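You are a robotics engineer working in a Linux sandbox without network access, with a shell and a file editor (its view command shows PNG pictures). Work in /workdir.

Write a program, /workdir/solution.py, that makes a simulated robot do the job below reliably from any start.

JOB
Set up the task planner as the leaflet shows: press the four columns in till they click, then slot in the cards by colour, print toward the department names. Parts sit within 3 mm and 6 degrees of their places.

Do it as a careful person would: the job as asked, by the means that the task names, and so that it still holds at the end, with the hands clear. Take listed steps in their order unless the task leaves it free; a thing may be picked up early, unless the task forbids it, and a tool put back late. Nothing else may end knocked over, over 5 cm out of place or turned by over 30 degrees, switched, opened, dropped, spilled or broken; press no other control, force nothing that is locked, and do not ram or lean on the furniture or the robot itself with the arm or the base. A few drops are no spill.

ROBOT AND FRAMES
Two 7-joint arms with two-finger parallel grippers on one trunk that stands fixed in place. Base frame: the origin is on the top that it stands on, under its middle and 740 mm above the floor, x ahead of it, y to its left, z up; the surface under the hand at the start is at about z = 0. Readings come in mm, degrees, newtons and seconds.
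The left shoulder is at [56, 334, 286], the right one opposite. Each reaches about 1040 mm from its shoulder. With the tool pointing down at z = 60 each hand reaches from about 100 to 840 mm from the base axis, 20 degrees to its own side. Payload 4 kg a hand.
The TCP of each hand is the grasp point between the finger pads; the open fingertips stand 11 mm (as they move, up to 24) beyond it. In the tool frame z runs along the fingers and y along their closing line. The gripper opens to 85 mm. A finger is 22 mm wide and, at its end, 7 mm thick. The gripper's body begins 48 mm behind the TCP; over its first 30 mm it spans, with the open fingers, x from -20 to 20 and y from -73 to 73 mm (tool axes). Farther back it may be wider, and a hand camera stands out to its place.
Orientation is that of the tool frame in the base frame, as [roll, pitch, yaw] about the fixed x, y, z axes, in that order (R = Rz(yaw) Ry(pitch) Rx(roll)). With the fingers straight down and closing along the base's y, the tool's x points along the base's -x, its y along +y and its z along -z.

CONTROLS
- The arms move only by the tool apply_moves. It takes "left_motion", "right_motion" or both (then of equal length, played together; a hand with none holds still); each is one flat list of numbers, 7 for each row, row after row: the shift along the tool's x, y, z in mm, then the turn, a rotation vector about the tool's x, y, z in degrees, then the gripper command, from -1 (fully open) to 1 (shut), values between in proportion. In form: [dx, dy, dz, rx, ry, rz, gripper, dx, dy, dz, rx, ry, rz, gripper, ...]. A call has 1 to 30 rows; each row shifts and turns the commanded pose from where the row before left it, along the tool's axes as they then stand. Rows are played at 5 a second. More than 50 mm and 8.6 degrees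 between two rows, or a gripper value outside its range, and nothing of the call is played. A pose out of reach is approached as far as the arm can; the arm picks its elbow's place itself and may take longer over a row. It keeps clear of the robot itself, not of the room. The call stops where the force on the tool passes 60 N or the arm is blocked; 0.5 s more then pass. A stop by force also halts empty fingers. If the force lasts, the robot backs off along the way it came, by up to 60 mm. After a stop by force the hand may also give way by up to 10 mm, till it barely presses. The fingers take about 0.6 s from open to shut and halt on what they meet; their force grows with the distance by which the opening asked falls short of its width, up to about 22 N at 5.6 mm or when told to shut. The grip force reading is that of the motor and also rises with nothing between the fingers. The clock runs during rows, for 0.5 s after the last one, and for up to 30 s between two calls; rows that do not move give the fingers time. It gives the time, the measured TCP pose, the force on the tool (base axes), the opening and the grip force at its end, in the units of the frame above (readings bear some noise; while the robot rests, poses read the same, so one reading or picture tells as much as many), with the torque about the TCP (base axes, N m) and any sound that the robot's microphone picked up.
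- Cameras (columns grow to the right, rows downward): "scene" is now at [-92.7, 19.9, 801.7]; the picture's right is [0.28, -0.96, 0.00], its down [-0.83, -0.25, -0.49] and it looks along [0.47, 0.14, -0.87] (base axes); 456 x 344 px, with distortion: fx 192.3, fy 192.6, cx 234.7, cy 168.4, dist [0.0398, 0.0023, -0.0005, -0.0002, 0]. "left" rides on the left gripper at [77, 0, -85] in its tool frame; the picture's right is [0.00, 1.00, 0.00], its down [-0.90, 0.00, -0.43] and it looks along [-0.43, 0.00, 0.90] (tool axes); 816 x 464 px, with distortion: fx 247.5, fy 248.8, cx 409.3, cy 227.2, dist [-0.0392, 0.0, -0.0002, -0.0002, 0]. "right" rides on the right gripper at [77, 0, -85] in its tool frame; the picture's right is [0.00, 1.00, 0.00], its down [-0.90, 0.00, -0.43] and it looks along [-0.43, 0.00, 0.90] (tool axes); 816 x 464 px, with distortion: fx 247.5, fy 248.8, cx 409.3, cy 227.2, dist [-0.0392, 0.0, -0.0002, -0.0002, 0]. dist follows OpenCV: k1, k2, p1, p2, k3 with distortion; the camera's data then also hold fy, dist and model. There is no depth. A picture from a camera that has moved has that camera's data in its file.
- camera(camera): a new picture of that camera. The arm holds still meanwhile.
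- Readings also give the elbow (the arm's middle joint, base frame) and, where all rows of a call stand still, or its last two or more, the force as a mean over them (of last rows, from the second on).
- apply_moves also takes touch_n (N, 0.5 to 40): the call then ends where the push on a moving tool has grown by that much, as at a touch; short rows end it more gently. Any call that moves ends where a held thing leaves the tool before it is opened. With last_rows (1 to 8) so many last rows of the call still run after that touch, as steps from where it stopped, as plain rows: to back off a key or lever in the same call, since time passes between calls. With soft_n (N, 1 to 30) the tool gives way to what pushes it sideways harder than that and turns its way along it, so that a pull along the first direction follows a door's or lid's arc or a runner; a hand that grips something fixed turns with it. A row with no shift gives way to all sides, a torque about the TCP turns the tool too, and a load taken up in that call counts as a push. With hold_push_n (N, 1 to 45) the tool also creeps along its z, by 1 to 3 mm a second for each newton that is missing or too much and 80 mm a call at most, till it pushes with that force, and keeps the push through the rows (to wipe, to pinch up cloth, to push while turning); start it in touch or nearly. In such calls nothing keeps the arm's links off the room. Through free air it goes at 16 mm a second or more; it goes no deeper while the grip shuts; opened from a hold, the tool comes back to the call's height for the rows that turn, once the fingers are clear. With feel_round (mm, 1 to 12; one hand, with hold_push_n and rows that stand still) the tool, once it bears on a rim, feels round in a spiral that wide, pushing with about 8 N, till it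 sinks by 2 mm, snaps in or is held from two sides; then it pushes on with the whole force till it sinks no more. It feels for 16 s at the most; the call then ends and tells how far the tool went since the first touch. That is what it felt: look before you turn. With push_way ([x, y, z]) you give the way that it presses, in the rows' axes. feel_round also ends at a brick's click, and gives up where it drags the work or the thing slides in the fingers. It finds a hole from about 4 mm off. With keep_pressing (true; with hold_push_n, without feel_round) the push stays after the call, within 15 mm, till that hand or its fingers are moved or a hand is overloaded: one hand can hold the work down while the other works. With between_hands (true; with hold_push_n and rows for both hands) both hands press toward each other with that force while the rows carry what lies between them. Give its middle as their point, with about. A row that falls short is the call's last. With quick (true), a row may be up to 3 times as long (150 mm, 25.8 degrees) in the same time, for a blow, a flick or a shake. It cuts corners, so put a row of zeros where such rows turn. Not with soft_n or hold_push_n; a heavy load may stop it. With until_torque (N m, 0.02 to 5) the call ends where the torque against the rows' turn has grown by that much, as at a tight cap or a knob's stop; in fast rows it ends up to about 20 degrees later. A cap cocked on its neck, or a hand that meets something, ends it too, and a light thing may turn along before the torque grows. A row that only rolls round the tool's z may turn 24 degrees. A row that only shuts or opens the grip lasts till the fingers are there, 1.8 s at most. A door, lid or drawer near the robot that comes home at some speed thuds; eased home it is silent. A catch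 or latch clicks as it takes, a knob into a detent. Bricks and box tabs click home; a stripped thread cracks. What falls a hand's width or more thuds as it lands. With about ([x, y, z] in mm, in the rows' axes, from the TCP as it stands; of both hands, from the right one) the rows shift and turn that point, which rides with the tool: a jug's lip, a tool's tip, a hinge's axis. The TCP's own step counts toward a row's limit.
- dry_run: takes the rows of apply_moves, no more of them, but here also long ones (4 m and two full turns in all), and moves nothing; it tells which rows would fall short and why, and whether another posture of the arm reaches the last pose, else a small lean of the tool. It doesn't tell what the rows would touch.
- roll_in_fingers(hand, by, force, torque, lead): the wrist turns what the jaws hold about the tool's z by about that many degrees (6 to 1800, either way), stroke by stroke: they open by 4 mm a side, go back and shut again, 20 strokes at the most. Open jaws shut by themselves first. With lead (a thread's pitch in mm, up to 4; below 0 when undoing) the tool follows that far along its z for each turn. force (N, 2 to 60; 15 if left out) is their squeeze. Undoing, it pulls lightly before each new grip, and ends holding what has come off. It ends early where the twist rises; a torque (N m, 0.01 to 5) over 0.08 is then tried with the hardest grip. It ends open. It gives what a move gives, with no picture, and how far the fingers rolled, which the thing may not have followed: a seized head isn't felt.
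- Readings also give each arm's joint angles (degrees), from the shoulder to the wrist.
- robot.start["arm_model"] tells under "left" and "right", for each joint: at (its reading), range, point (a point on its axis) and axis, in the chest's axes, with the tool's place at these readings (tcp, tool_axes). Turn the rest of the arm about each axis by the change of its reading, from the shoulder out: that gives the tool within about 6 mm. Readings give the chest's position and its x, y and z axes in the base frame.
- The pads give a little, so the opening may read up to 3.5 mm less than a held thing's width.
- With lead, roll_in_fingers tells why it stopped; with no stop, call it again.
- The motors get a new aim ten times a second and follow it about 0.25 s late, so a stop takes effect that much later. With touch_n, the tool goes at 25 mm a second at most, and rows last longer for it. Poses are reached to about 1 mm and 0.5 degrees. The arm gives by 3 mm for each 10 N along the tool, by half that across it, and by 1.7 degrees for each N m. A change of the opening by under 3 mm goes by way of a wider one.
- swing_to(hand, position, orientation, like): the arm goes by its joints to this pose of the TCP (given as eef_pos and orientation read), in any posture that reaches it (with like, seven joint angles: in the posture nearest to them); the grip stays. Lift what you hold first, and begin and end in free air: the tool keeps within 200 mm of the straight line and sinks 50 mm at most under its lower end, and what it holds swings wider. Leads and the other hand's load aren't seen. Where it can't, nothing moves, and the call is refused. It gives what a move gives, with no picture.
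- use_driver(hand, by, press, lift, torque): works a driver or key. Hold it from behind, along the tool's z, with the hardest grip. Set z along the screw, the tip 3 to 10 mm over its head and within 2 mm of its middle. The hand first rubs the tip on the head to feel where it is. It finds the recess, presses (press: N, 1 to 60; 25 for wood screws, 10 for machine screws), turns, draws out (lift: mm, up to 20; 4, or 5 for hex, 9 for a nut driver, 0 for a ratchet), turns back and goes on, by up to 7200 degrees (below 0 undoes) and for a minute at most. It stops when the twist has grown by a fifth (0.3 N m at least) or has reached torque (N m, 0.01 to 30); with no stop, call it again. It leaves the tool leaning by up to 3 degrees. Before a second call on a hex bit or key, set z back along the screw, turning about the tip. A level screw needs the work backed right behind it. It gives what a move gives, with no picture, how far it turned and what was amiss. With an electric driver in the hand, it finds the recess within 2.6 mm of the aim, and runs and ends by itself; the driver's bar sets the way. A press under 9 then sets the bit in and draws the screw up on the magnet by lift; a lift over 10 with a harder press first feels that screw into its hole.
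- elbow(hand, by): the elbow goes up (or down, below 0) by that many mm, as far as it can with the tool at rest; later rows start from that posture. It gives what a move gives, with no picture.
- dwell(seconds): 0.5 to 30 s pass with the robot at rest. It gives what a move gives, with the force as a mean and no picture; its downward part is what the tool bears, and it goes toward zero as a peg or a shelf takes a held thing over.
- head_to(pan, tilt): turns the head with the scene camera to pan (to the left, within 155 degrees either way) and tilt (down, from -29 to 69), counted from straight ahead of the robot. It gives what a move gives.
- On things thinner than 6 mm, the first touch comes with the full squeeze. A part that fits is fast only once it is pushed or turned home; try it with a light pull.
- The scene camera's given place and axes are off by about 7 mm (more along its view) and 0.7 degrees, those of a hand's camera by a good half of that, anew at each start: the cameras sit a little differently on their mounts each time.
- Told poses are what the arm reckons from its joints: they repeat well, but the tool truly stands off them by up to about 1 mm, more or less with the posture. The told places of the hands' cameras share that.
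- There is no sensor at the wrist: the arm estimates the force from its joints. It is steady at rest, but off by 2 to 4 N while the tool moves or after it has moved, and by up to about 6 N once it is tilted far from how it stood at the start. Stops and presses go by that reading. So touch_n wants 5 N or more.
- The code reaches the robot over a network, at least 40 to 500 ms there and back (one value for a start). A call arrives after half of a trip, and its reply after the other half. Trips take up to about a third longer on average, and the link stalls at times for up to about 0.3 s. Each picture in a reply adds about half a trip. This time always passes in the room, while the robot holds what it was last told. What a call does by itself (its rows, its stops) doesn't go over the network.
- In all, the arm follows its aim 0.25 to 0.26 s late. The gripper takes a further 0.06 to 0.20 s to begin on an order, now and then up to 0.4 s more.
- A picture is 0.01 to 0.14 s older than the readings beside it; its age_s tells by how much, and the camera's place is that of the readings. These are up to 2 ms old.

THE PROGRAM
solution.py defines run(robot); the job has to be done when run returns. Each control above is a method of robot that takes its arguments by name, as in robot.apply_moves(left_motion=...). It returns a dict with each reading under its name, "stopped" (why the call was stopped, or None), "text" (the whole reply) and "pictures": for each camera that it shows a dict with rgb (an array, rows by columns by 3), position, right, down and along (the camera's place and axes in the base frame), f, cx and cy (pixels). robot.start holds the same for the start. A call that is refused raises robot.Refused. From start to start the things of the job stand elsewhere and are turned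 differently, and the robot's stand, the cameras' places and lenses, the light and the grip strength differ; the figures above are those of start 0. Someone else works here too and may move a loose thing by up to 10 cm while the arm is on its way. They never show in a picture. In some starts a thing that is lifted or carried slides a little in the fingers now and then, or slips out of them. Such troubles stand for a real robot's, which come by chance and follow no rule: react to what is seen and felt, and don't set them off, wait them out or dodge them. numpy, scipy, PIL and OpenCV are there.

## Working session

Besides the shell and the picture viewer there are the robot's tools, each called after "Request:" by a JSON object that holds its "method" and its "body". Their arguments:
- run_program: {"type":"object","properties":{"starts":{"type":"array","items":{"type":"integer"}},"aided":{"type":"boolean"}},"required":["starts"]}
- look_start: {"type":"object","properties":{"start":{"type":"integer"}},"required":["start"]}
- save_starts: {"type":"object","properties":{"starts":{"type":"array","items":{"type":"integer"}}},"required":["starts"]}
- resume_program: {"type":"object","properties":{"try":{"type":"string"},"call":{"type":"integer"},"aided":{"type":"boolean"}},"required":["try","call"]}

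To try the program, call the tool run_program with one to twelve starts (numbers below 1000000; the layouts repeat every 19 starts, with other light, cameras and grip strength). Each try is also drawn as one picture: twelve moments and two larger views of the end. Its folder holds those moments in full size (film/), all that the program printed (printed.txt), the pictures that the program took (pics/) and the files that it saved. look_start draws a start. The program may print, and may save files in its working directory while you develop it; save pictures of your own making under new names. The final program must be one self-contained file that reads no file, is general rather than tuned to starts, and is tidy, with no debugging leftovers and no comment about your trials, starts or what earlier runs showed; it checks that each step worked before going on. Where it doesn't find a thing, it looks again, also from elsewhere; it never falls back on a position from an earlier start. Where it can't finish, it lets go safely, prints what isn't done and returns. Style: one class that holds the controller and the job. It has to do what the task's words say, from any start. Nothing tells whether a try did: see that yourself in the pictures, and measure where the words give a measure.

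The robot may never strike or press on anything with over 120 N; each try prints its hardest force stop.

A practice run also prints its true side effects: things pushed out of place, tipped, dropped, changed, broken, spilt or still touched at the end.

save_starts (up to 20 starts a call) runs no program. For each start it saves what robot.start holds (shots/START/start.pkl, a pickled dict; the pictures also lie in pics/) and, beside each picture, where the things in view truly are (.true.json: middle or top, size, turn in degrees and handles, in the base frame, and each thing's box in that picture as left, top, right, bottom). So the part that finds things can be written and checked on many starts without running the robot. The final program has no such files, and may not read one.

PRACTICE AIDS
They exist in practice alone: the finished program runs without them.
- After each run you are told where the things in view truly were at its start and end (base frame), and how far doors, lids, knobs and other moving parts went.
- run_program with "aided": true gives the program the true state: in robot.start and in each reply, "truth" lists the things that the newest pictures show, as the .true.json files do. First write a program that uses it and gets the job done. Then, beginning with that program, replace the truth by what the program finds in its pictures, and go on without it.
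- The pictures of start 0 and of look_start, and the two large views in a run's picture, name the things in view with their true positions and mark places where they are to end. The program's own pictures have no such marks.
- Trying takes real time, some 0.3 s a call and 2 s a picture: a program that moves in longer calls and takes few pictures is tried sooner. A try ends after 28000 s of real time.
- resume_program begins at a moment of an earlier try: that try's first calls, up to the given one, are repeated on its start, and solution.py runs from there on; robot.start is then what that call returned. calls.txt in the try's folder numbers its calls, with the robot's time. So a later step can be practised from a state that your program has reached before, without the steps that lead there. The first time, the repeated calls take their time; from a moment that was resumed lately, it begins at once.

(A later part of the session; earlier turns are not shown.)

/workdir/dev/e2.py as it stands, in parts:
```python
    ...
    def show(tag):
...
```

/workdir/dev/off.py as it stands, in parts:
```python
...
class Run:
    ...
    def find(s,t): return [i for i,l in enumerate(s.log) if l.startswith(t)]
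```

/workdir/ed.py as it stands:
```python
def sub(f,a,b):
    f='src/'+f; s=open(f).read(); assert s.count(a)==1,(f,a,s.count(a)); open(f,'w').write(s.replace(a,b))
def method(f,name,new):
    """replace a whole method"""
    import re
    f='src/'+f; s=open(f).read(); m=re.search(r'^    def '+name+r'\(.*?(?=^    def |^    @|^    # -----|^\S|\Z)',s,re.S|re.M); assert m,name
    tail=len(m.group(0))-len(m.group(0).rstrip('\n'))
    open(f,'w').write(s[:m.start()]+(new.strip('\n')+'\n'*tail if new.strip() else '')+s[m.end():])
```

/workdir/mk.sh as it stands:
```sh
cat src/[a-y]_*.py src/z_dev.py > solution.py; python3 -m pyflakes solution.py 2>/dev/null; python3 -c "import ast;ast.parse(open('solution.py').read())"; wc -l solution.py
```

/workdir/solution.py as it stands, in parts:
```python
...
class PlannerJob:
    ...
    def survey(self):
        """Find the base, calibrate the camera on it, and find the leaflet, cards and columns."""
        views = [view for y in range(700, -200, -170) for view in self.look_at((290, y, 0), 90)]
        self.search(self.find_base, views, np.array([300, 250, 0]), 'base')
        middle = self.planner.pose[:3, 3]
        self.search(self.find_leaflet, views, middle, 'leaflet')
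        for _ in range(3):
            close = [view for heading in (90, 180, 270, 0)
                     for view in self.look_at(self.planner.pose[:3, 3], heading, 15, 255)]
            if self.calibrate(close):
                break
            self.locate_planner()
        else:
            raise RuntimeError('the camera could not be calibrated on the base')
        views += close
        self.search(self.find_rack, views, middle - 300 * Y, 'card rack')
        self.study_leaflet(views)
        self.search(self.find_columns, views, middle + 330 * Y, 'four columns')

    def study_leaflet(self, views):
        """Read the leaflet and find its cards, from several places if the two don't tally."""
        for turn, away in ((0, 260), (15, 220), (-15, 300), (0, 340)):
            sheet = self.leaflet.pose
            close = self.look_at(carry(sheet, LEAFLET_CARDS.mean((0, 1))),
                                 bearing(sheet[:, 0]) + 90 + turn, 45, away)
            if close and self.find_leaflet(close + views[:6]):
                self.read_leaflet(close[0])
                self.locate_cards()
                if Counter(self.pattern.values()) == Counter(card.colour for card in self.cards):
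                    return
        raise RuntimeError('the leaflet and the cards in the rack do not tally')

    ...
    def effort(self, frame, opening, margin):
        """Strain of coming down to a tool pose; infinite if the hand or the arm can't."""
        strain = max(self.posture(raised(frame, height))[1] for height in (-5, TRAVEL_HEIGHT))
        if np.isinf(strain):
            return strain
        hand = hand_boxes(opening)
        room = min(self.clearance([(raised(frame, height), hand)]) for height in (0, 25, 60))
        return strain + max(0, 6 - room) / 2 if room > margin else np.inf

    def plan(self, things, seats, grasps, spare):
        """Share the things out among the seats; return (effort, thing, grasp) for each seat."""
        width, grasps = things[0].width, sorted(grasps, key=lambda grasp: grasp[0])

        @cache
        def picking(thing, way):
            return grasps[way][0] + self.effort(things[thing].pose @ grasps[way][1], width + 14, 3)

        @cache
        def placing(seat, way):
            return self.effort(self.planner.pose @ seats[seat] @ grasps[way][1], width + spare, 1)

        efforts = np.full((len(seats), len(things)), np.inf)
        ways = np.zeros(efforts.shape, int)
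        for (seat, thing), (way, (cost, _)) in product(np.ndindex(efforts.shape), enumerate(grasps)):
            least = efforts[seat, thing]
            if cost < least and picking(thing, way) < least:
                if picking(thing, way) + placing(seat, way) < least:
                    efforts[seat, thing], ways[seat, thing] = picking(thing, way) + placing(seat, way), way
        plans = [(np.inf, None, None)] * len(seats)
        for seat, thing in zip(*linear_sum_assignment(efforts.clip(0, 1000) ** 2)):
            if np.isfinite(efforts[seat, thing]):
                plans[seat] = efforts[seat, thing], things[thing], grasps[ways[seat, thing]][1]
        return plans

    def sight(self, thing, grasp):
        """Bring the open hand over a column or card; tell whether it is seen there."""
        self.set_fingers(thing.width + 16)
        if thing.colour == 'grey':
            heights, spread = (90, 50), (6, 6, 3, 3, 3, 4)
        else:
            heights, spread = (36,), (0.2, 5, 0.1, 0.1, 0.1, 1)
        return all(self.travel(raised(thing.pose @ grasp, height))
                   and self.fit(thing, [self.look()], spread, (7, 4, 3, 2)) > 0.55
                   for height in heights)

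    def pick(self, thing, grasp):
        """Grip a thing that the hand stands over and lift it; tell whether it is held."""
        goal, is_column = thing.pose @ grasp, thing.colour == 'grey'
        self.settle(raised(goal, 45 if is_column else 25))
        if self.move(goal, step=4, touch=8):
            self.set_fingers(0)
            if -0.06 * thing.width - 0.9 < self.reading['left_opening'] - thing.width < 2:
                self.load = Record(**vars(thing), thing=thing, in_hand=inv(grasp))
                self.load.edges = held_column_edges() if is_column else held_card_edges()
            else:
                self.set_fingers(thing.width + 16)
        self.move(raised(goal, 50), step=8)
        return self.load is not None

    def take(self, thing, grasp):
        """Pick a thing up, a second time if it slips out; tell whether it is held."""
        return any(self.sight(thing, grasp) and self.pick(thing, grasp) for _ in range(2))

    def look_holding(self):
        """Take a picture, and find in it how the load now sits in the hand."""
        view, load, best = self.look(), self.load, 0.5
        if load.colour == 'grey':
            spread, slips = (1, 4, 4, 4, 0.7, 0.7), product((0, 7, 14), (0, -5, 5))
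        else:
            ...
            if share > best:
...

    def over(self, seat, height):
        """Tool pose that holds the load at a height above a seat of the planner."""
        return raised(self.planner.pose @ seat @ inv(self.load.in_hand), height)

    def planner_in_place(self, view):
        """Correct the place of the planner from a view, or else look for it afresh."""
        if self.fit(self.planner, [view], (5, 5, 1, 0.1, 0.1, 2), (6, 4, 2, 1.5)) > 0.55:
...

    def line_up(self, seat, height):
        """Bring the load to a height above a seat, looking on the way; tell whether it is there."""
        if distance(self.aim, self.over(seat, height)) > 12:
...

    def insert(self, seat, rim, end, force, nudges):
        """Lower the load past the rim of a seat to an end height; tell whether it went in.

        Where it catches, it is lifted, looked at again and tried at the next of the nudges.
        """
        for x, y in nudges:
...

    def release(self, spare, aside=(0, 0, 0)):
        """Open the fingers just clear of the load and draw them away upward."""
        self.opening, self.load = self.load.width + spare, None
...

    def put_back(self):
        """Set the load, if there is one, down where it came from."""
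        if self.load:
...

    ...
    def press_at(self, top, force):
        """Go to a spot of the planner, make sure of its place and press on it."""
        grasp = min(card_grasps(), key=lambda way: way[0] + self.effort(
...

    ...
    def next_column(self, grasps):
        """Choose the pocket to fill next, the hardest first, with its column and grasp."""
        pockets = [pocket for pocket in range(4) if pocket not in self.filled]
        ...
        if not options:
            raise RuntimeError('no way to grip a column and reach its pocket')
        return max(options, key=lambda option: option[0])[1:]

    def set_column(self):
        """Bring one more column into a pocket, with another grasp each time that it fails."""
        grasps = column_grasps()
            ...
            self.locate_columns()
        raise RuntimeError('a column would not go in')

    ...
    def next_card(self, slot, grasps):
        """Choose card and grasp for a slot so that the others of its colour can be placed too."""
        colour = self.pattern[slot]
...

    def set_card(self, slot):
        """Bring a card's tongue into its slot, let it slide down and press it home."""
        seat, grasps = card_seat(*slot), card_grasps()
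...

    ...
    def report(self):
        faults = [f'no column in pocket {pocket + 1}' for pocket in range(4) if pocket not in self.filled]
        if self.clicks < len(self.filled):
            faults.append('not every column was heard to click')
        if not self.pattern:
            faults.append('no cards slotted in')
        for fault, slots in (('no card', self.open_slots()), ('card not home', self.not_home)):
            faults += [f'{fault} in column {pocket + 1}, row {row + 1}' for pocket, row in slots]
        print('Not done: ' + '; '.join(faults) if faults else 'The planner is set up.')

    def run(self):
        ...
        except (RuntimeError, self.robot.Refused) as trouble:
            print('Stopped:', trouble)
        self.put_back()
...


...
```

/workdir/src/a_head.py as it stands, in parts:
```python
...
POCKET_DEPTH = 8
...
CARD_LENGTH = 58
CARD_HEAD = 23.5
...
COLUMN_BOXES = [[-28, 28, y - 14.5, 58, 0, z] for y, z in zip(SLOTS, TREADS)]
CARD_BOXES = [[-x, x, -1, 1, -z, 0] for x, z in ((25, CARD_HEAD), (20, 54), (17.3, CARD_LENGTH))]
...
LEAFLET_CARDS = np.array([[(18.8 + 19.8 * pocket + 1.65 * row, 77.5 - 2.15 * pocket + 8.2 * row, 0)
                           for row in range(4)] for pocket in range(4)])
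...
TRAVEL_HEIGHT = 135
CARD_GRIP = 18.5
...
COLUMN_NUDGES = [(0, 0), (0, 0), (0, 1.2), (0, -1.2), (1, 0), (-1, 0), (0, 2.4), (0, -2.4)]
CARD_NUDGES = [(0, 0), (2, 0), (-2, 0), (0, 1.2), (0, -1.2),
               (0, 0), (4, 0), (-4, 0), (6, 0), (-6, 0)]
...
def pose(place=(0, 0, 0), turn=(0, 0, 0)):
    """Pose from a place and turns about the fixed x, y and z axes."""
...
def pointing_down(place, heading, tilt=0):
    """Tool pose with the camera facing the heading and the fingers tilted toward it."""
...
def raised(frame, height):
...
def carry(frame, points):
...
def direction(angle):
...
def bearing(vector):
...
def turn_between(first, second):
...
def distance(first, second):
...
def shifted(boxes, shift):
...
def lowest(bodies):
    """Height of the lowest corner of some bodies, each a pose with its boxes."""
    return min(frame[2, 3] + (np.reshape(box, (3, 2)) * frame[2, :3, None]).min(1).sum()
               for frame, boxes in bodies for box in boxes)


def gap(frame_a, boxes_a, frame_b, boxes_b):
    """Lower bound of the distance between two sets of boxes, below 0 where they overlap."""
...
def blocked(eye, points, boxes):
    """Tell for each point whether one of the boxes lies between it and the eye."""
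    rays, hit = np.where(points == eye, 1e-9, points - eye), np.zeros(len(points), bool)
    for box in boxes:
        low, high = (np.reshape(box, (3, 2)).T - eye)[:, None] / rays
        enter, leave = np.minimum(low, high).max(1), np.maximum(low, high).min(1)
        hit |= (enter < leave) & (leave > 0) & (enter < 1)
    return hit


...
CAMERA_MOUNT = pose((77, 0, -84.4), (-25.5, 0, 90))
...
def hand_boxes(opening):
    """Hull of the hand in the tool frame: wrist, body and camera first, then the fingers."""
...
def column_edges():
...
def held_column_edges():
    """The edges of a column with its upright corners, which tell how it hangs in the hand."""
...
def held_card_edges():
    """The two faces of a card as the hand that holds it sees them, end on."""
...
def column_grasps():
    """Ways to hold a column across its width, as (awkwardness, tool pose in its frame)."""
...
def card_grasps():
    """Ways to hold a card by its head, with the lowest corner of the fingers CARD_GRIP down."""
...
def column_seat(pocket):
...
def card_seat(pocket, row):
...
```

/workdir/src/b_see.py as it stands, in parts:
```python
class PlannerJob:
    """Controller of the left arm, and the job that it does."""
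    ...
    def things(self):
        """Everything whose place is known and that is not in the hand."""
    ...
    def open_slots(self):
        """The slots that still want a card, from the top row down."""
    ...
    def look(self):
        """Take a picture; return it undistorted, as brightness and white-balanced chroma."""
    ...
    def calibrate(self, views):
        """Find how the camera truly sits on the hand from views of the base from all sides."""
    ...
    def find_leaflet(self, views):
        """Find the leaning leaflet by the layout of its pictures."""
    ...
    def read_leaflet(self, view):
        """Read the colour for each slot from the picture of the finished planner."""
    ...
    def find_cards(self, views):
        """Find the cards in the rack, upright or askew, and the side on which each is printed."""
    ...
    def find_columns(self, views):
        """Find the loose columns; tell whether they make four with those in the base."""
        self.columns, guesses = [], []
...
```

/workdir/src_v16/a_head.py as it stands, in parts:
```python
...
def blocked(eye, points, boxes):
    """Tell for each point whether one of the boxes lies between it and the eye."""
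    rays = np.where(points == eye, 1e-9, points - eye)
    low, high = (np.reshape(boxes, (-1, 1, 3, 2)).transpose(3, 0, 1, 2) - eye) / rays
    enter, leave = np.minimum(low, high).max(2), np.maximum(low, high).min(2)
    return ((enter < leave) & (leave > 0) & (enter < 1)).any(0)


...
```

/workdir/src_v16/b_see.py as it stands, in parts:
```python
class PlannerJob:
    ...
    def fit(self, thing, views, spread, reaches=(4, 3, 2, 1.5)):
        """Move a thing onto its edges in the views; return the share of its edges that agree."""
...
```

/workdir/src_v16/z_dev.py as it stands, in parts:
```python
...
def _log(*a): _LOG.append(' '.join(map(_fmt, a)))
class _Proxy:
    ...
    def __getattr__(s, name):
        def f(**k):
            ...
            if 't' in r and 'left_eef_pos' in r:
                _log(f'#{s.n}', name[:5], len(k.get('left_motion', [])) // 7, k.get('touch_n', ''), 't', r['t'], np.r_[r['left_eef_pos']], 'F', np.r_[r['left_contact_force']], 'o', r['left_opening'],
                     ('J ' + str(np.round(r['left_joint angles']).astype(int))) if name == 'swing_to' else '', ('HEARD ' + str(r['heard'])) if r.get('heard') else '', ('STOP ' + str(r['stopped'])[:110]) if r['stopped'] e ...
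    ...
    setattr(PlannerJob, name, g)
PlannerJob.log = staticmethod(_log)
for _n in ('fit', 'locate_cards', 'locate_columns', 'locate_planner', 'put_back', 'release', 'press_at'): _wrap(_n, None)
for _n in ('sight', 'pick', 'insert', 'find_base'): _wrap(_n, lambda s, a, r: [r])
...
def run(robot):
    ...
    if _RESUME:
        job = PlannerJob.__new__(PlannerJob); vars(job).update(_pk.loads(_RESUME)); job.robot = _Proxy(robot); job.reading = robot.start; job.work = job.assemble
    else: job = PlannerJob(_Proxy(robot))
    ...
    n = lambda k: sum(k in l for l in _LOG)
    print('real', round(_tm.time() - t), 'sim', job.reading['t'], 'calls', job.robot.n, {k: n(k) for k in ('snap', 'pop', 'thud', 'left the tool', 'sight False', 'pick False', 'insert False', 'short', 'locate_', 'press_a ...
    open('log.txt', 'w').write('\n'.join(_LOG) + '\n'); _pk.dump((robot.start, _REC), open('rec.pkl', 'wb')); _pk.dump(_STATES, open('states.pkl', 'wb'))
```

```bash
cd /workdir && cat > e1.py <<'EOF'
from ed import *
sub('a_head.py','''    rays, hit = np.where(points == eye, 1e-9, points - eye), np.zeros(len(points), bool)
    for box in boxes:
        low, high = (np.reshape(box, (3, 2)).T - eye)[:, None] / rays
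        enter, leave = np.minimum(low, high).max(1), np.maximum(low, high).min(1)
        hit |= (enter < leave) & (leave > 0) & (enter < 1)
    return hit
''','''    rays = np.where(points == eye, 1e-9, points - eye)
    low, high = (np.reshape(boxes, (-1, 1, 3, 2)).transpose(3, 0, 1, 2) - eye) / rays
    enter, leave = np.minimum(low, high).max(2), np.maximum(low, high).min(2)
    return ((enter < leave) & (leave > 0) & (enter < 1)).any(0)
''')
sub('a_head.py','''    return min(frame[2, 3] + (np.reshape(box, (3, 2)) * frame[2, :3, None]).min(1).sum()
               for frame, boxes in bodies for box in boxes)
''','''    return min(frame[2, 3] + (np.reshape(boxes, (-1, 3, 2)) * frame[2, :3, None]).min(2).sum(1).min()
               for frame, boxes in bodies)
'''.replace("frame[2, 3] + (np.reshape(boxes, (-1, 3, 2)) * frame[2, :3, None]).min(2).sum(1).min()","(np.reshape(boxes, (-1, 3, 2)) * frame[2, :3, None]).min(2).sum(1).min()\n               + frame[2, 3]").replace("\n               for frame"," for frame"))
EOF
python3 e1.py
cat > src/c_move.py <<'EOF'

    # ---------------------------------------------------------------- the arm and its way

    def offset(self):
        """Mean shift from the told place of the tool to the place that its camera tells."""
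        return np.mean(self.offsets, axis=0) if self.offsets else np.zeros(3)

    def tool(self):
        return pose(self.reading['left_eef_pos'] + self.offset(), self.reading['left_orientation'])

    def joints(self):
        return np.array(self.reading['left_joint angles'])

    def tool_at(self, joints):
        """Tool pose for joint angles, by an arm model without the small sideways offsets."""
        upper = Rotation.from_euler('ZYZ', joints[:3] * (-1, 1, 1), degrees=True)
        lower = upper * Rotation.from_euler('y', joints[3], degrees=True)
        hand = lower * Rotation.from_euler('ZYZ', joints[4:] + (0, 0, 180), degrees=True)
        frame = pose(self.shoulder + self.links @ [link.apply(Z) for link in (upper, lower, hand)])
        frame[:3, :3] = hand.as_matrix()
        return frame

    def posture(self, frame):
        """Return the easiest joint angles for a tool pose and their strain, infinite if none do."""
        upper, lower, hand = self.links
        x, y, z = wrist = frame[:3, 3] - hand * frame[:3, 2] - self.shoulder
        cosine = (wrist @ wrist - upper ** 2 - lower ** 2) / (2 * upper * lower)
        bend, swivel = np.arccos(cosine.clip(-1, 1)), np.radians(np.arange(-80, 81, 5))
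        out, side = lower * np.sin(bend) * np.array([np.cos(swivel), np.sin(swivel)])
        reach = np.sqrt((x ** 2 + y ** 2 - side ** 2).clip(0))
        arm = np.c_[np.arctan2(y, x) - np.arctan2(side, reach),
                    np.arctan2(reach, z) - np.arctan2(out, upper + lower * np.cos(bend)), swivel]
        elbow = Rotation.from_euler('ZYZ', arm) * Rotation.from_euler('y', bend)
        rest = (elbow.inv() * Rotation.from_matrix(frame[:3, :3] * (-1, -1, 1))).as_euler('ZYZ')
        joints = np.degrees(np.c_[arm * (-1, 1, 1), np.full(len(arm), bend), rest])
        spare = self.limits - abs(joints)
        strain = (abs(joints[:, 2] + 10) / 20 + (50 - spare[:, 6]).clip(0) / 7
                  + (8 - spare[:, 3]).clip(0) + (20 - spare[:, 5]).clip(0) / 3)
        strain[(spare < (25, 5, 5, 1.5, 15, 5, 15)).any(1) | (reach < 40) | (bend < 0.5)] = np.inf
        return joints[strain.argmin()], strain.min()

    def bodies(self, frame):
        """Poses and boxes of the hand and what it holds, with the tool at a frame."""
        hand = frame, hand_boxes(self.reading['left_opening'])
        return [hand, (frame @ self.load.in_hand, self.load.boxes)] if self.load else [hand]

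    def clearance(self, bodies):
        """Least distance from the bodies to the table and to the known things."""
        gaps = [lowest(bodies)]
        for thing, (frame, boxes) in product(self.things(), bodies):
            if distance(frame, thing.pose) < np.abs(thing.boxes).max() * 1.5 + 200:
                gaps.append(gap(frame, boxes, thing.pose, thing.boxes))
        return min(gaps)

    def note(self, reading):
        """Keep the readings of a call, count the catches that hold, and notice a lost load."""
        self.reading = reading
        heard = str(reading.get('heard'))
        self.clicks += heard.count('snap') - heard.count('pop')
        if self.load and reading['left_opening'] < 0.85 * self.load.width - 0.7:
            self.load = None

    def move(self, goal, step=40, rest=0, touch=None):
        """Move straight to a pose in rows of step mm; tell whether nothing stopped the hand."""
        start = self.aim
        shift, turn = goal[:3, 3] - start[:3, 3], turn_between(start, goal)
        count = int(np.ceil(max(1, norm(shift) / step, norm(turn) / min(8, step))))
        grip = 1 - self.opening / 42.5
        rows = [[*Rotation.from_rotvec(-turn * row / count, degrees=True).apply(
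            shift @ start[:3, :3] / count), *turn / count, grip] for row in range(count)]
        rows += [[0] * 6 + [grip]] * rest
        guard = {'touch_n': touch} if touch else {}
        for first in range(0, len(rows), 30):
            self.note(self.robot.apply_moves(
                left_motion=np.ravel(rows[first:first + 30]).tolist(), **guard))
            if self.reading['stopped']:
                self.aim = self.tool()
                if "row's line" in self.reading['text']:  # the robot's aim has stayed on the way
                    share = (self.aim[:3, 3] - start[:3, 3]) @ shift / (shift @ shift + 1e-9)
                    self.aim = pose(share * shift) @ start
                return False
        self.aim = goal
        return distance(self.tool(), goal) < 5

    def settle(self, goal):
        """Move to a pose slowly and take out what the arm stays short of it."""
        self.move(goal, step=8, rest=2)
        if 0.5 < distance(self.tool(), goal) < 5:
            self.aim = pose(self.tool()[:3, 3] - goal[:3, 3]) @ goal
            self.move(goal, rest=1)

    def set_fingers(self, opening):
        self.opening = opening
        self.move(self.aim, rest=3)

    def perch(self, frame, height):
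        """Return the pose above a frame at which the hand and its load are at least height up."""
        return raised(frame, max(0, height - lowest(self.bodies(frame))))

    def rise(self, height=TRAVEL_HEIGHT):
        self.move(self.perch(self.aim, height), step=25)

    def can_swing(self, first, last):
        """Tell whether the way by the joints between two postures stays high and clear."""
        error = self.aim[:3, 3] - self.tool_at(self.joints())[:3, 3]
        frames = [pose((1 - share) * error) @ self.tool_at(first + share * (last - first))
                  for share in np.linspace(0, 1, 25)]
        floor = min(frames[0][2, 3], frames[-1][2, 3]) - 28
        return (all(frame[2, 3] > floor for frame in frames)
                and all(lowest(self.bodies(frame)) > TRAVEL_HEIGHT - 8 for frame in frames)
                and all(self.clearance(self.bodies(frame)) > 12 for frame in frames[1:]))

    def swing_hand(self, hand, frame, joints):
        angles = Rotation.from_matrix(frame[:3, :3]).as_euler('xyz', degrees=True)
        try:
            self.note(self.robot.swing_to(hand=hand, position=frame[:3, 3].tolist(),
                                          orientation=angles.tolist(), like=joints.tolist()))
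        except self.robot.Refused:
            return False
        return not self.reading['stopped']

    def swing(self, goal):
        """Go to a pose by the joints, if need be by way of an upright posture of the arm."""
        now, (target, strain) = self.joints(), self.posture(goal)
        if np.isinf(strain):
            return False
        azimuth, *_, roll = (now + target) / 2
        ways = [[(self.tool_at(via), via)] for via in (
            np.array([azimuth, upper, 0, elbow, 0, 180 - upper - elbow, roll])
            for upper, elbow in ((0, 115), (10, 105), (-5, 105), (5, 90)))]
        for way in [[], *ways]:
            postures = [now, *(joints for _, joints in way), target]
            if all(map(self.can_swing, postures, postures[1:])):
                for frame, joints in [*way, (goal, target)]:
                    if not self.swing_hand('left', pose(-self.offset()) @ frame, joints):
                        self.aim = self.tool()
                        return False
                self.aim = goal
                return True
        return False

    def travel(self, goal):
        """Bring the hand to a pose over the top of the work; tell whether it got there."""
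        if norm((goal - self.aim)[:2, 3]) < 12 and norm(turn_between(self.aim, goal)) < 10:
            return self.move(goal, step=20, rest=1)
        for extra, least in ((0, 0), (35, 0), (35, 260), (90, 260), (160, 300)):
            ends = []
            for frame in (self.aim, goal):
                high = self.perch(frame, TRAVEL_HEIGHT + extra)
                outward = high[:3, 3] - self.shoulder
                away = max(0, least - norm(outward[:2])) * direction(bearing(outward))
                ends.append([high, pose(away) @ high])
            leaving, (above, arriving) = ends
            for frame in leaving:
                if distance(frame, self.aim) > 1:
                    self.move(frame, step=25)
            if self.swing(arriving):
                return ((distance(above, self.aim) < 1 or self.move(above, step=25))
                        and self.move(goal, step=25, rest=1))
        return False

    def look_at(self, target, heading, lean=12, away=350):
        """Look at a point with the camera leaning off the vertical; return the views obtained."""
        down, ahead, _ = direction(lean)
        for turn, farther in product((0, 25, -25, 50, -50), (0, 40, 90)):
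            eye = target - (away + farther) * (ahead * direction(heading + turn) - down * Z)
            frame = pointing_down(eye, heading + turn, lean - 12) @ pose(-CAMERA_MOUNT[:3, 3])
            bodies = self.bodies(frame)
            if (self.posture(frame)[1] < 12 and self.clearance(bodies) > 25
                    and lowest(bodies) > TRAVEL_HEIGHT - 10 and self.travel(frame)):
                return [self.look()]
        return []

    def search(self, find, views, middle, what):
        """Try find on the views, adding views from ever farther round a point till it succeeds."""
        views = list(views)
        for count in range(14):
            if views and find(views):
                return
            angle = 137.5 * count
            target = middle * (1, 1, 0) + 60 * count ** 0.5 * direction(angle)
            views += self.look_at(target, angle + 180)
        raise RuntimeError(f'{what} not found')

    def park(self):
        """Draw both hands back from the leaflet and put the right one out of the way."""
        hand = pose(self.reading['right_eef_pos'], self.reading['right_orientation'])
        shoulder = self.shoulder * (1, -1, 0)
        for angle in (bearing(hand[:3, 3] - shoulder), -55):
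            turn = angle - bearing(hand[:3, 3] - shoulder)
            goal = pose(turn=(0, 0, turn)) @ hand
            goal[:3, 3] = shoulder + 310 * direction(angle) + 380 * Z
            self.swing_hand('right', goal, self.reading['right_joint angles'] + turn * np.eye(7)[0])
            hand = pose(self.reading['right_eef_pos'], self.reading['right_orientation'])
        self.fixtures.append(Record(pose=hand, boxes=hand_boxes(85)))
        self.move(pose((340 - self.aim[0, 3], 0, max(0, 290 - self.aim[2, 3]))) @ self.aim)
EOF
cat > src/d_job.py <<'EOF'

    # ---------------------------------------------------------------- looking round

    def survey(self):
        """Find the base, calibrate the camera on it, and find the leaflet, cards and columns."""
        views = [view for y in range(700, -200, -170) for view in self.look_at((290, y, 0), 90)]
        self.search(self.find_base, views, np.array([300, 250, 0]), 'base')
        middle = self.planner.pose[:3, 3]
        self.search(self.find_leaflet, views, middle, 'leaflet')
        for _ in range(3):
            close = [view for heading in (90, 180, 270, 0)
                     for view in self.look_at(self.planner.pose[:3, 3], heading, 15, 255)]
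            if self.calibrate(close):
                break
            self.locate_planner()
        else:
            raise RuntimeError('the camera could not be calibrated on the base')
        self.search(self.find_rack, views + close, middle - 300 * Y, 'card rack')
        self.study_leaflet(views)
        self.search(self.find_columns, views + close, middle + 330 * Y, 'four columns')

    def study_leaflet(self, views):
        """Read the leaflet and find its cards, from several places if the two don't tally."""
        for turn, away in ((0, 260), (15, 220), (-15, 300), (0, 340)):
            sheet = self.leaflet.pose
            close = self.look_at(carry(sheet, LEAFLET_CARDS.mean((0, 1))),
                                 bearing(sheet[:, 0]) + 90 + turn, 45, away)
            if close and self.find_leaflet(close + views):
                self.read_leaflet(close[0])
                self.locate_cards()
                if Counter(self.pattern.values()) == Counter(card.colour for card in self.cards):
                    return
        raise RuntimeError('the leaflet and the cards in the rack do not tally')

    def locate_planner(self):
        self.search(self.find_base, [], self.planner.pose[:3, 3], 'base')

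    def locate_columns(self):
        """Find the loose columns afresh; one that has dropped into a pocket counts as set."""
        middle = np.mean([column.pose[:3, 3] for column in self.columns], axis=0)
        self.search(self.find_columns, [], middle, 'loose columns')
        for column, pocket in product(self.columns, range(4)):
            seat = self.planner.pose @ column_seat(pocket)
            if distance(column.pose, seat) < 6 and norm(turn_between(column.pose, seat)) < 5:
                self.add_column(column, pocket)

    def locate_cards(self):
        """Look at the rack from all sides until the cards that are still needed are found."""
        needed = Counter(self.pattern[slot] for slot in self.open_slots())
        views = []
        for turn in (0, 20, -20):
            middle = np.median([place.pose[:3, 3] for place in self.rack], axis=0)
            across = bearing(self.rack[0].pose[:, 1]) + turn
            for heading, lean in ((90, 12), (0, 42), (270, 12), (180, 42)):
                views += self.look_at(middle, across + heading, lean, 225)
            self.find_cards(views)
            if not needed - Counter(card.colour for card in self.cards):
                return

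    # ---------------------------------------------------------------- picking and placing

    def effort(self, frame, opening, margin):
        """Strain of coming down to a tool pose; infinite if the hand or the arm can't."""
        strain = max(self.posture(raised(frame, height))[1] for height in (-5, TRAVEL_HEIGHT))
        if np.isinf(strain):
            return strain
        hand = hand_boxes(opening)
        room = min(self.clearance([(raised(frame, height), hand)]) for height in (0, 25, 60))
        return strain + max(0, 6 - room) / 2 if room > margin else np.inf

    def plan(self, things, seats, grasps, spare):
        """Share the things out among the seats; return (effort, thing, grasp) for each seat."""
        width, grasps = things[0].width, sorted(grasps, key=lambda grasp: grasp[0])

        @cache
        def picking(thing, way):
            return grasps[way][0] + self.effort(things[thing].pose @ grasps[way][1], width + 14, 3)

        @cache
        def placing(seat, way):
            return self.effort(self.planner.pose @ seats[seat] @ grasps[way][1], width + spare, 1)

        efforts, best = np.full((len(seats), len(things)), np.inf), {}
        for (seat, thing), way in product(np.ndindex(efforts.shape), range(len(grasps))):
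            least = efforts[seat, thing]
            if grasps[way][0] < least and picking(thing, way) < least:
                effort = picking(thing, way) + placing(seat, way)
                if effort < least:
                    efforts[seat, thing] = effort
                    best[seat, thing] = effort, things[thing], grasps[way][1]
        shares = dict(zip(*linear_sum_assignment(efforts.clip(0, 1000) ** 2)))
        return [best.get((seat, shares.get(seat)), (np.inf, None, None))
                for seat in range(len(seats))]

    def sight(self, thing, grasp):
        """Bring the open hand over a column or card; tell whether it is seen there."""
        self.rise()
        self.set_fingers(thing.width + 16)
        if thing.colour == 'grey':
            heights, spread, slack = (90, 50), (6, 6, 3, 3, 3, 4), 0.8
        else:
            heights, spread, slack = (36,), (0.2, 5, 0.1, 0.1, 0.1, 1), 1.8
        return all(self.travel(raised(thing.pose @ grasp, height))
                   and self.fit(thing, [self.look()], spread, (7, 4, 3, 2), slack) > 0.55
                   for height in heights)

    def pick(self, thing, grasp):
        """Grip a thing that the hand stands over and lift it; tell whether it is held."""
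        goal, is_column = thing.pose @ grasp, thing.colour == 'grey'
        self.settle(raised(goal, 45 if is_column else 25))
        if self.move(goal, step=4, touch=8):
            self.set_fingers(0)
            if -0.06 * thing.width - 0.9 < self.reading['left_opening'] - thing.width < 2:
                self.load = Record(**vars(thing), thing=thing, in_hand=inv(grasp))
                self.load.edges = held_column_edges() if is_column else held_card_edges()
            else:
                self.set_fingers(thing.width + 16)
        self.move(raised(goal, 50), step=8)
        return self.load is not None

    def take(self, thing, grasp):
        """Pick a thing up, a second time if it slips out; tell whether it is held."""
        return any(self.sight(thing, grasp) and self.pick(thing, grasp) for _ in range(2))

    def look_holding(self):
        """Take a picture, and find in it how the load now sits in the hand."""
        view, load, best = self.look(), self.load, 0.5
        if load.colour == 'grey':
            spread, slack, slips = (1, 4, 4, 4, 0.7, 0.7), 0.6, product((0, 7, 14), (0, -5, 5))
        else:
            spread, slack, slips = (0.01, 1, 0.01, 0.01, 0.01, 0.01), 1, [(0, 0)]
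        before = load.in_hand
        for slide, turn in slips:
            load.pose = raised(view.tool @ pose(turn=(0, turn, 0)) @ before, -slide)
            share = self.fit(load, [view], spread, (9, 6, 4, 3, 2, 1.5), slack)
            if share > best:
                best, load.in_hand = share, inv(view.tool) @ load.pose
        load.pose = view.tool @ load.in_hand
        return view

    def over(self, seat, height):
        """Tool pose that holds the load at a height above a seat of the planner."""
        return raised(self.planner.pose @ seat @ inv(self.load.in_hand), height)

    def planner_in_place(self, view):
        """Correct the place of the planner from a view, or else look for it afresh."""
        before = self.planner.pose
        if self.fit(self.planner, [view], (5, 5, 1, 0.1, 0.1, 2), (6, 4, 2, 1.5), 0.9) > 0.55:
            return True
        self.planner.pose = before
        if self.load and self.load.colour == 'grey':  # a column would block the camera's view
            self.put_back()
        self.locate_planner()
        return False

    def line_up(self, seat, height):
        """Bring the load to a height above a seat, looking on the way; tell whether it is there."""
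        if distance(self.aim, self.over(seat, height)) > 12:
            if not (self.travel(self.perch(self.over(seat, height), TRAVEL_HEIGHT)) and self.load
                    and self.planner_in_place(self.look_holding())):
                return False
            if not self.move(self.over(seat, height), step=5, rest=2, touch=8):
                self.move(raised(self.aim, 12), step=6, rest=2)
        return bool(self.load) and self.planner_in_place(self.look_holding())

    def insert(self, seat, rim, end, force, nudges):
        """Lower the load past the rim of a seat to an end height; tell whether it went in.

        Where it catches, it is lifted, looked at again and tried at the next of the nudges.
        """
        for x, y in nudges:
            if not any(self.load and self.line_up(seat, rim + 18) for _ in range(3)):
                break
            clicks, floor = self.clicks, self.over(seat, 0)[2, 3]
            start, goal = (self.over(seat @ pose((x, y, 0)), height) for height in (rim + 12, end))
            self.settle(start)
            self.move(goal, step=1.5, touch=force)
            if self.load and (self.tool()[2, 3] - floor < 0.7 * rim - 2 or self.clicks > clicks):
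                return True
            self.move(raised(start, 6), step=6, rest=2)
        return False

    def release(self, spare, aside=(0, 0, 0)):
        """Open the fingers just clear of the load and draw them away upward."""
        self.opening, self.load = self.load.width + spare, None
        self.move(pose(aside) @ self.aim, rest=3)
        self.move(raised(self.aim, 30), step=8)

    def put_back(self):
        """Set the load, if there is one, down where it came from."""
        if self.load:
            home = self.load.thing.pose @ inv(self.load.in_hand)
            if self.travel(raised(home, 50)) and self.load:
                self.settle(raised(home, 45))
                self.move(raised(home, -10), step=2, touch=6)
        if self.load:
            self.release(8)

    def press(self, top, grasp, force):
        """Push down with the shut fingers on a spot of the planner; tell whether it is home."""
        spot = raised(self.planner.pose @ top @ pose(-3 * Y) @ grasp, CARD_GRIP)
        self.opening = 0
        if not self.travel(raised(spot, 28)):
            return False
        touched = not self.move(raised(spot, -10), step=2, touch=force)
        height = self.tool()[2, 3] - spot[2, 3]
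        self.move(raised(spot, 40), step=10)
        return touched and -5 < height < 1.5

    def press_at(self, top, force):
        """Go to a spot of the planner, make sure of its place and press on it."""
        grasp = min(card_grasps(), key=lambda way: way[0] + self.effort(
            raised(self.planner.pose @ top @ way[1], CARD_GRIP + 5), 0, 1))[1]
        self.rise()
        self.set_fingers(0)
        for _ in range(3):
            if (self.travel(self.perch(self.planner.pose @ top @ grasp, TRAVEL_HEIGHT + 10))
                    and self.planner_in_place(self.look())):
                return self.press(top, grasp, force)
        return False

    # ---------------------------------------------------------------- the columns

    def next_column(self, grasps):
        """Choose the pocket to fill next, the hardest first, with its column and grasp."""
        pockets = [pocket for pocket in range(4) if pocket not in self.filled]
        plans = self.plan(self.columns, [column_seat(pocket) for pocket in pockets], grasps, 4)
        options = [(effort + 4 * any(abs(pocket - other) == 1 for other in self.filled),
                    pocket, column, grasp)
                   for pocket, (effort, column, grasp) in zip(pockets, plans) if column]
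        if not options:
            raise RuntimeError('no way to grip a column and reach its pocket')
        return max(options, key=lambda option: option[0])[1:]

    def add_column(self, column, pocket):
        """Count a column as part of the planner from now on."""
        seat, edges = column_seat(pocket), column_edges()
        edges[:, :3] = carry(seat, edges[:, :3])
        self.planner.edges = np.vstack([self.planner.edges, edges])
        self.planner.boxes += shifted(COLUMN_BOXES, seat[:3, 3])
        self.columns = [other for other in self.columns if other is not column]
        self.filled.append(pocket)

    def set_column(self):
        """Bring one more column into a pocket, with another grasp each time that it fails."""
        grasps, count = column_grasps(), len(self.filled)
        for _ in range(8):
            pocket, column, grasp = self.next_column(grasps)
            if self.take(column, grasp):
                if self.insert(column_seat(pocket), POCKET_DEPTH, -10, 14, COLUMN_NUDGES):
                    away = (pocket - 1 in self.filled) - (pocket + 1 in self.filled)
                    self.release(3.6, 0.8 * away * self.planner.pose[:3, 0])
                    self.add_column(column, pocket)
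                    return
                self.put_back()
                self.locate_planner()
            grasps = [way for way in grasps if way[1] is not grasp]
            self.locate_columns()
            if len(self.filled) > count:
                return
        raise RuntimeError('a column would not go in')

    def press_column(self, pocket, row=2, force=10):
        """Press on a tread of a column, or on the card that stands in it."""
        empty = (pocket, row) not in self.slotted
        self.press_at(raised(card_seat(pocket, row), -CARD_HEAD * empty), force)
        self.clicks = min(self.clicks, len(self.filled))

    def latch_columns(self):
        """Press on the columns, those beside the latest first, till each is heard to hold."""
        pockets = sorted(self.filled, key=lambda pocket: abs(pocket - self.filled[-1]) != 1)
        for (row, force), pocket in product(((2, 10), (1, 14), (2, 20)), pockets):
            if self.clicks < len(self.filled):
                self.press_column(pocket, row, force)

    # ---------------------------------------------------------------- the cards

    def next_card(self, slot, grasps):
        """Choose card and grasp for a slot so that the others of its colour can be placed too."""
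        colour = self.pattern[slot]
        slots = [other for other in self.open_slots() if self.pattern[other] == colour]
        cards = [card for card in self.cards if card.colour == colour]
        if not cards:
            return None, None
        seats = [raised(card_seat(*other), 16) for other in slots]
        return self.plan(cards, seats, grasps, 6)[slots.index(slot)][1:]

    def add_card(self, card, slot):
        """Count a card as part of the planner from now on."""
        self.planner.boxes += shifted(CARD_BOXES, card_seat(*slot)[:3, 3])
        self.cards = [other for other in self.cards if other is not card]
        self.slotted.append(slot)

    def set_card(self, slot):
        """Bring a card's tongue into its slot, let it slide down and press it home."""
        seat, grasps = card_seat(*slot), card_grasps()
        for _ in range(5):
            card, grasp = self.next_card(slot, grasps)
            if not card:
                return
            if self.take(card, grasp):
                if self.insert(seat, CARD_LENGTH - CARD_HEAD, 18, 6, CARD_NUDGES):
                    self.release(6)
                    self.add_card(card, slot)
                    if not (self.press(seat, grasp, 8) or self.press_at(seat, 12)):
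                        self.not_home.append(slot)
                    return
                if not self.load and self.press_at(seat, 6):  # it has dropped in by itself
                    self.add_card(card, slot)
                    return
                self.put_back()
                self.locate_planner()
            grasps = [way for way in grasps if way[1] is not grasp]
            self.locate_cards()

    # ---------------------------------------------------------------- the job

    def assemble(self):
        while len(self.filled) < 4:
            self.set_column()
            self.latch_columns()
        for pocket in self.filled:
            self.press_column(pocket)
        for slot in self.open_slots():
            clicks = self.clicks
            self.set_card(slot)
            if self.clicks < clicks:
                self.latch_columns()

    def report(self):
        faults = [f'no column in pocket {pocket + 1}'
                  for pocket in range(4) if pocket not in self.filled]
        if self.clicks < len(self.filled):
            faults.append('not every column was heard to click')
        if not self.slotted:
            faults.append('no cards slotted in')
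        else:
            for fault, slots in (('no card', self.open_slots()), ('card not home', self.not_home)):
                faults += [f'{fault} in column {pocket + 1}, row {row + 1}' for pocket, row in slots]
        print('Not done: ' + '; '.join(faults) if faults else 'The planner is set up.')

    def run(self):
        try:
            self.park()
            self.survey()
            self.assemble()
        except (RuntimeError, self.robot.Refused) as trouble:
            print('Stopped:', trouble)
        self.put_back()
        self.rise(220)
        self.report()


def run(robot):
    PlannerJob(robot).run()
EOF
cat > e1.py <<'EOF'
from ed import *
sub('z_dev.py',"PlannerJob.log = staticmethod(_log)\n","""_mv = PlannerJob.move
def _move(self, goal, step=40, rest=0, touch=None):
    r = _mv(self, goal, step, rest, touch)
    d = round(float(self.tool()[2, 3] - goal[2, 3]), 1)
    if step == 1.5: _log('short', round(d + (18 if touch == 6 else -10), 1), self.clicks)
    if step == 2 and not self.load: _log('pressed', round(d - 10, 1), not r, self.clicks)
    return r
PlannerJob.move = _move
def _plain(name, show):
    f = getattr(PlannerJob, name)
    def g(self, *a):
        r = f(self, *a); _log(*show(a, r)); return r
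    setattr(PlannerJob, name, g)
_plain('next_column', lambda a, r: ['column', r[0], r[1].pose, r[2]])
_plain('next_card', lambda a, r: ['card', a[0], r[0] and r[0].pose, r[1]])
""")
sub('z_dev.py',"job.work = job.assemble","job.park = job.survey = lambda: None")
sub('z_dev.py',"print('real', round(_tm.time() - t),","import resource; print('real', round(_tm.time() - t), 'cpu', round(_tm.process_time()), 'MB', resource.getrusage(0).ru_maxrss // 1024,")
EOF
python3 e1.py; sh mk.sh; awk 'length>100 {print FILENAME": "FNR": "length}' src/[a-d]_*.py
```

```text
1329 solution.py
src/d_job.py: 339: 101
```

```bash
cd /workdir && cat > e1.py <<'EOF'
from ed import *
method('d_job.py','report','''
    def report(self):
        faults = [f'no column in pocket {pocket + 1}'
                  for pocket in range(4) if pocket not in self.filled]
        if self.clicks < len(self.filled):
            faults.append('not every column was heard to click')
        if self.slotted:
            faults += [f'no card home in column {pocket + 1}, row {row + 1}'
                       for pocket, row in self.open_slots() + self.not_home]
        else:
            faults.append('no cards slotted in')
        print('Not done: ' + '; '.join(faults) if faults else 'The planner is set up.')
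''')
EOF
python3 e1.py; sh mk.sh
```

```text
1329 solution.py
```

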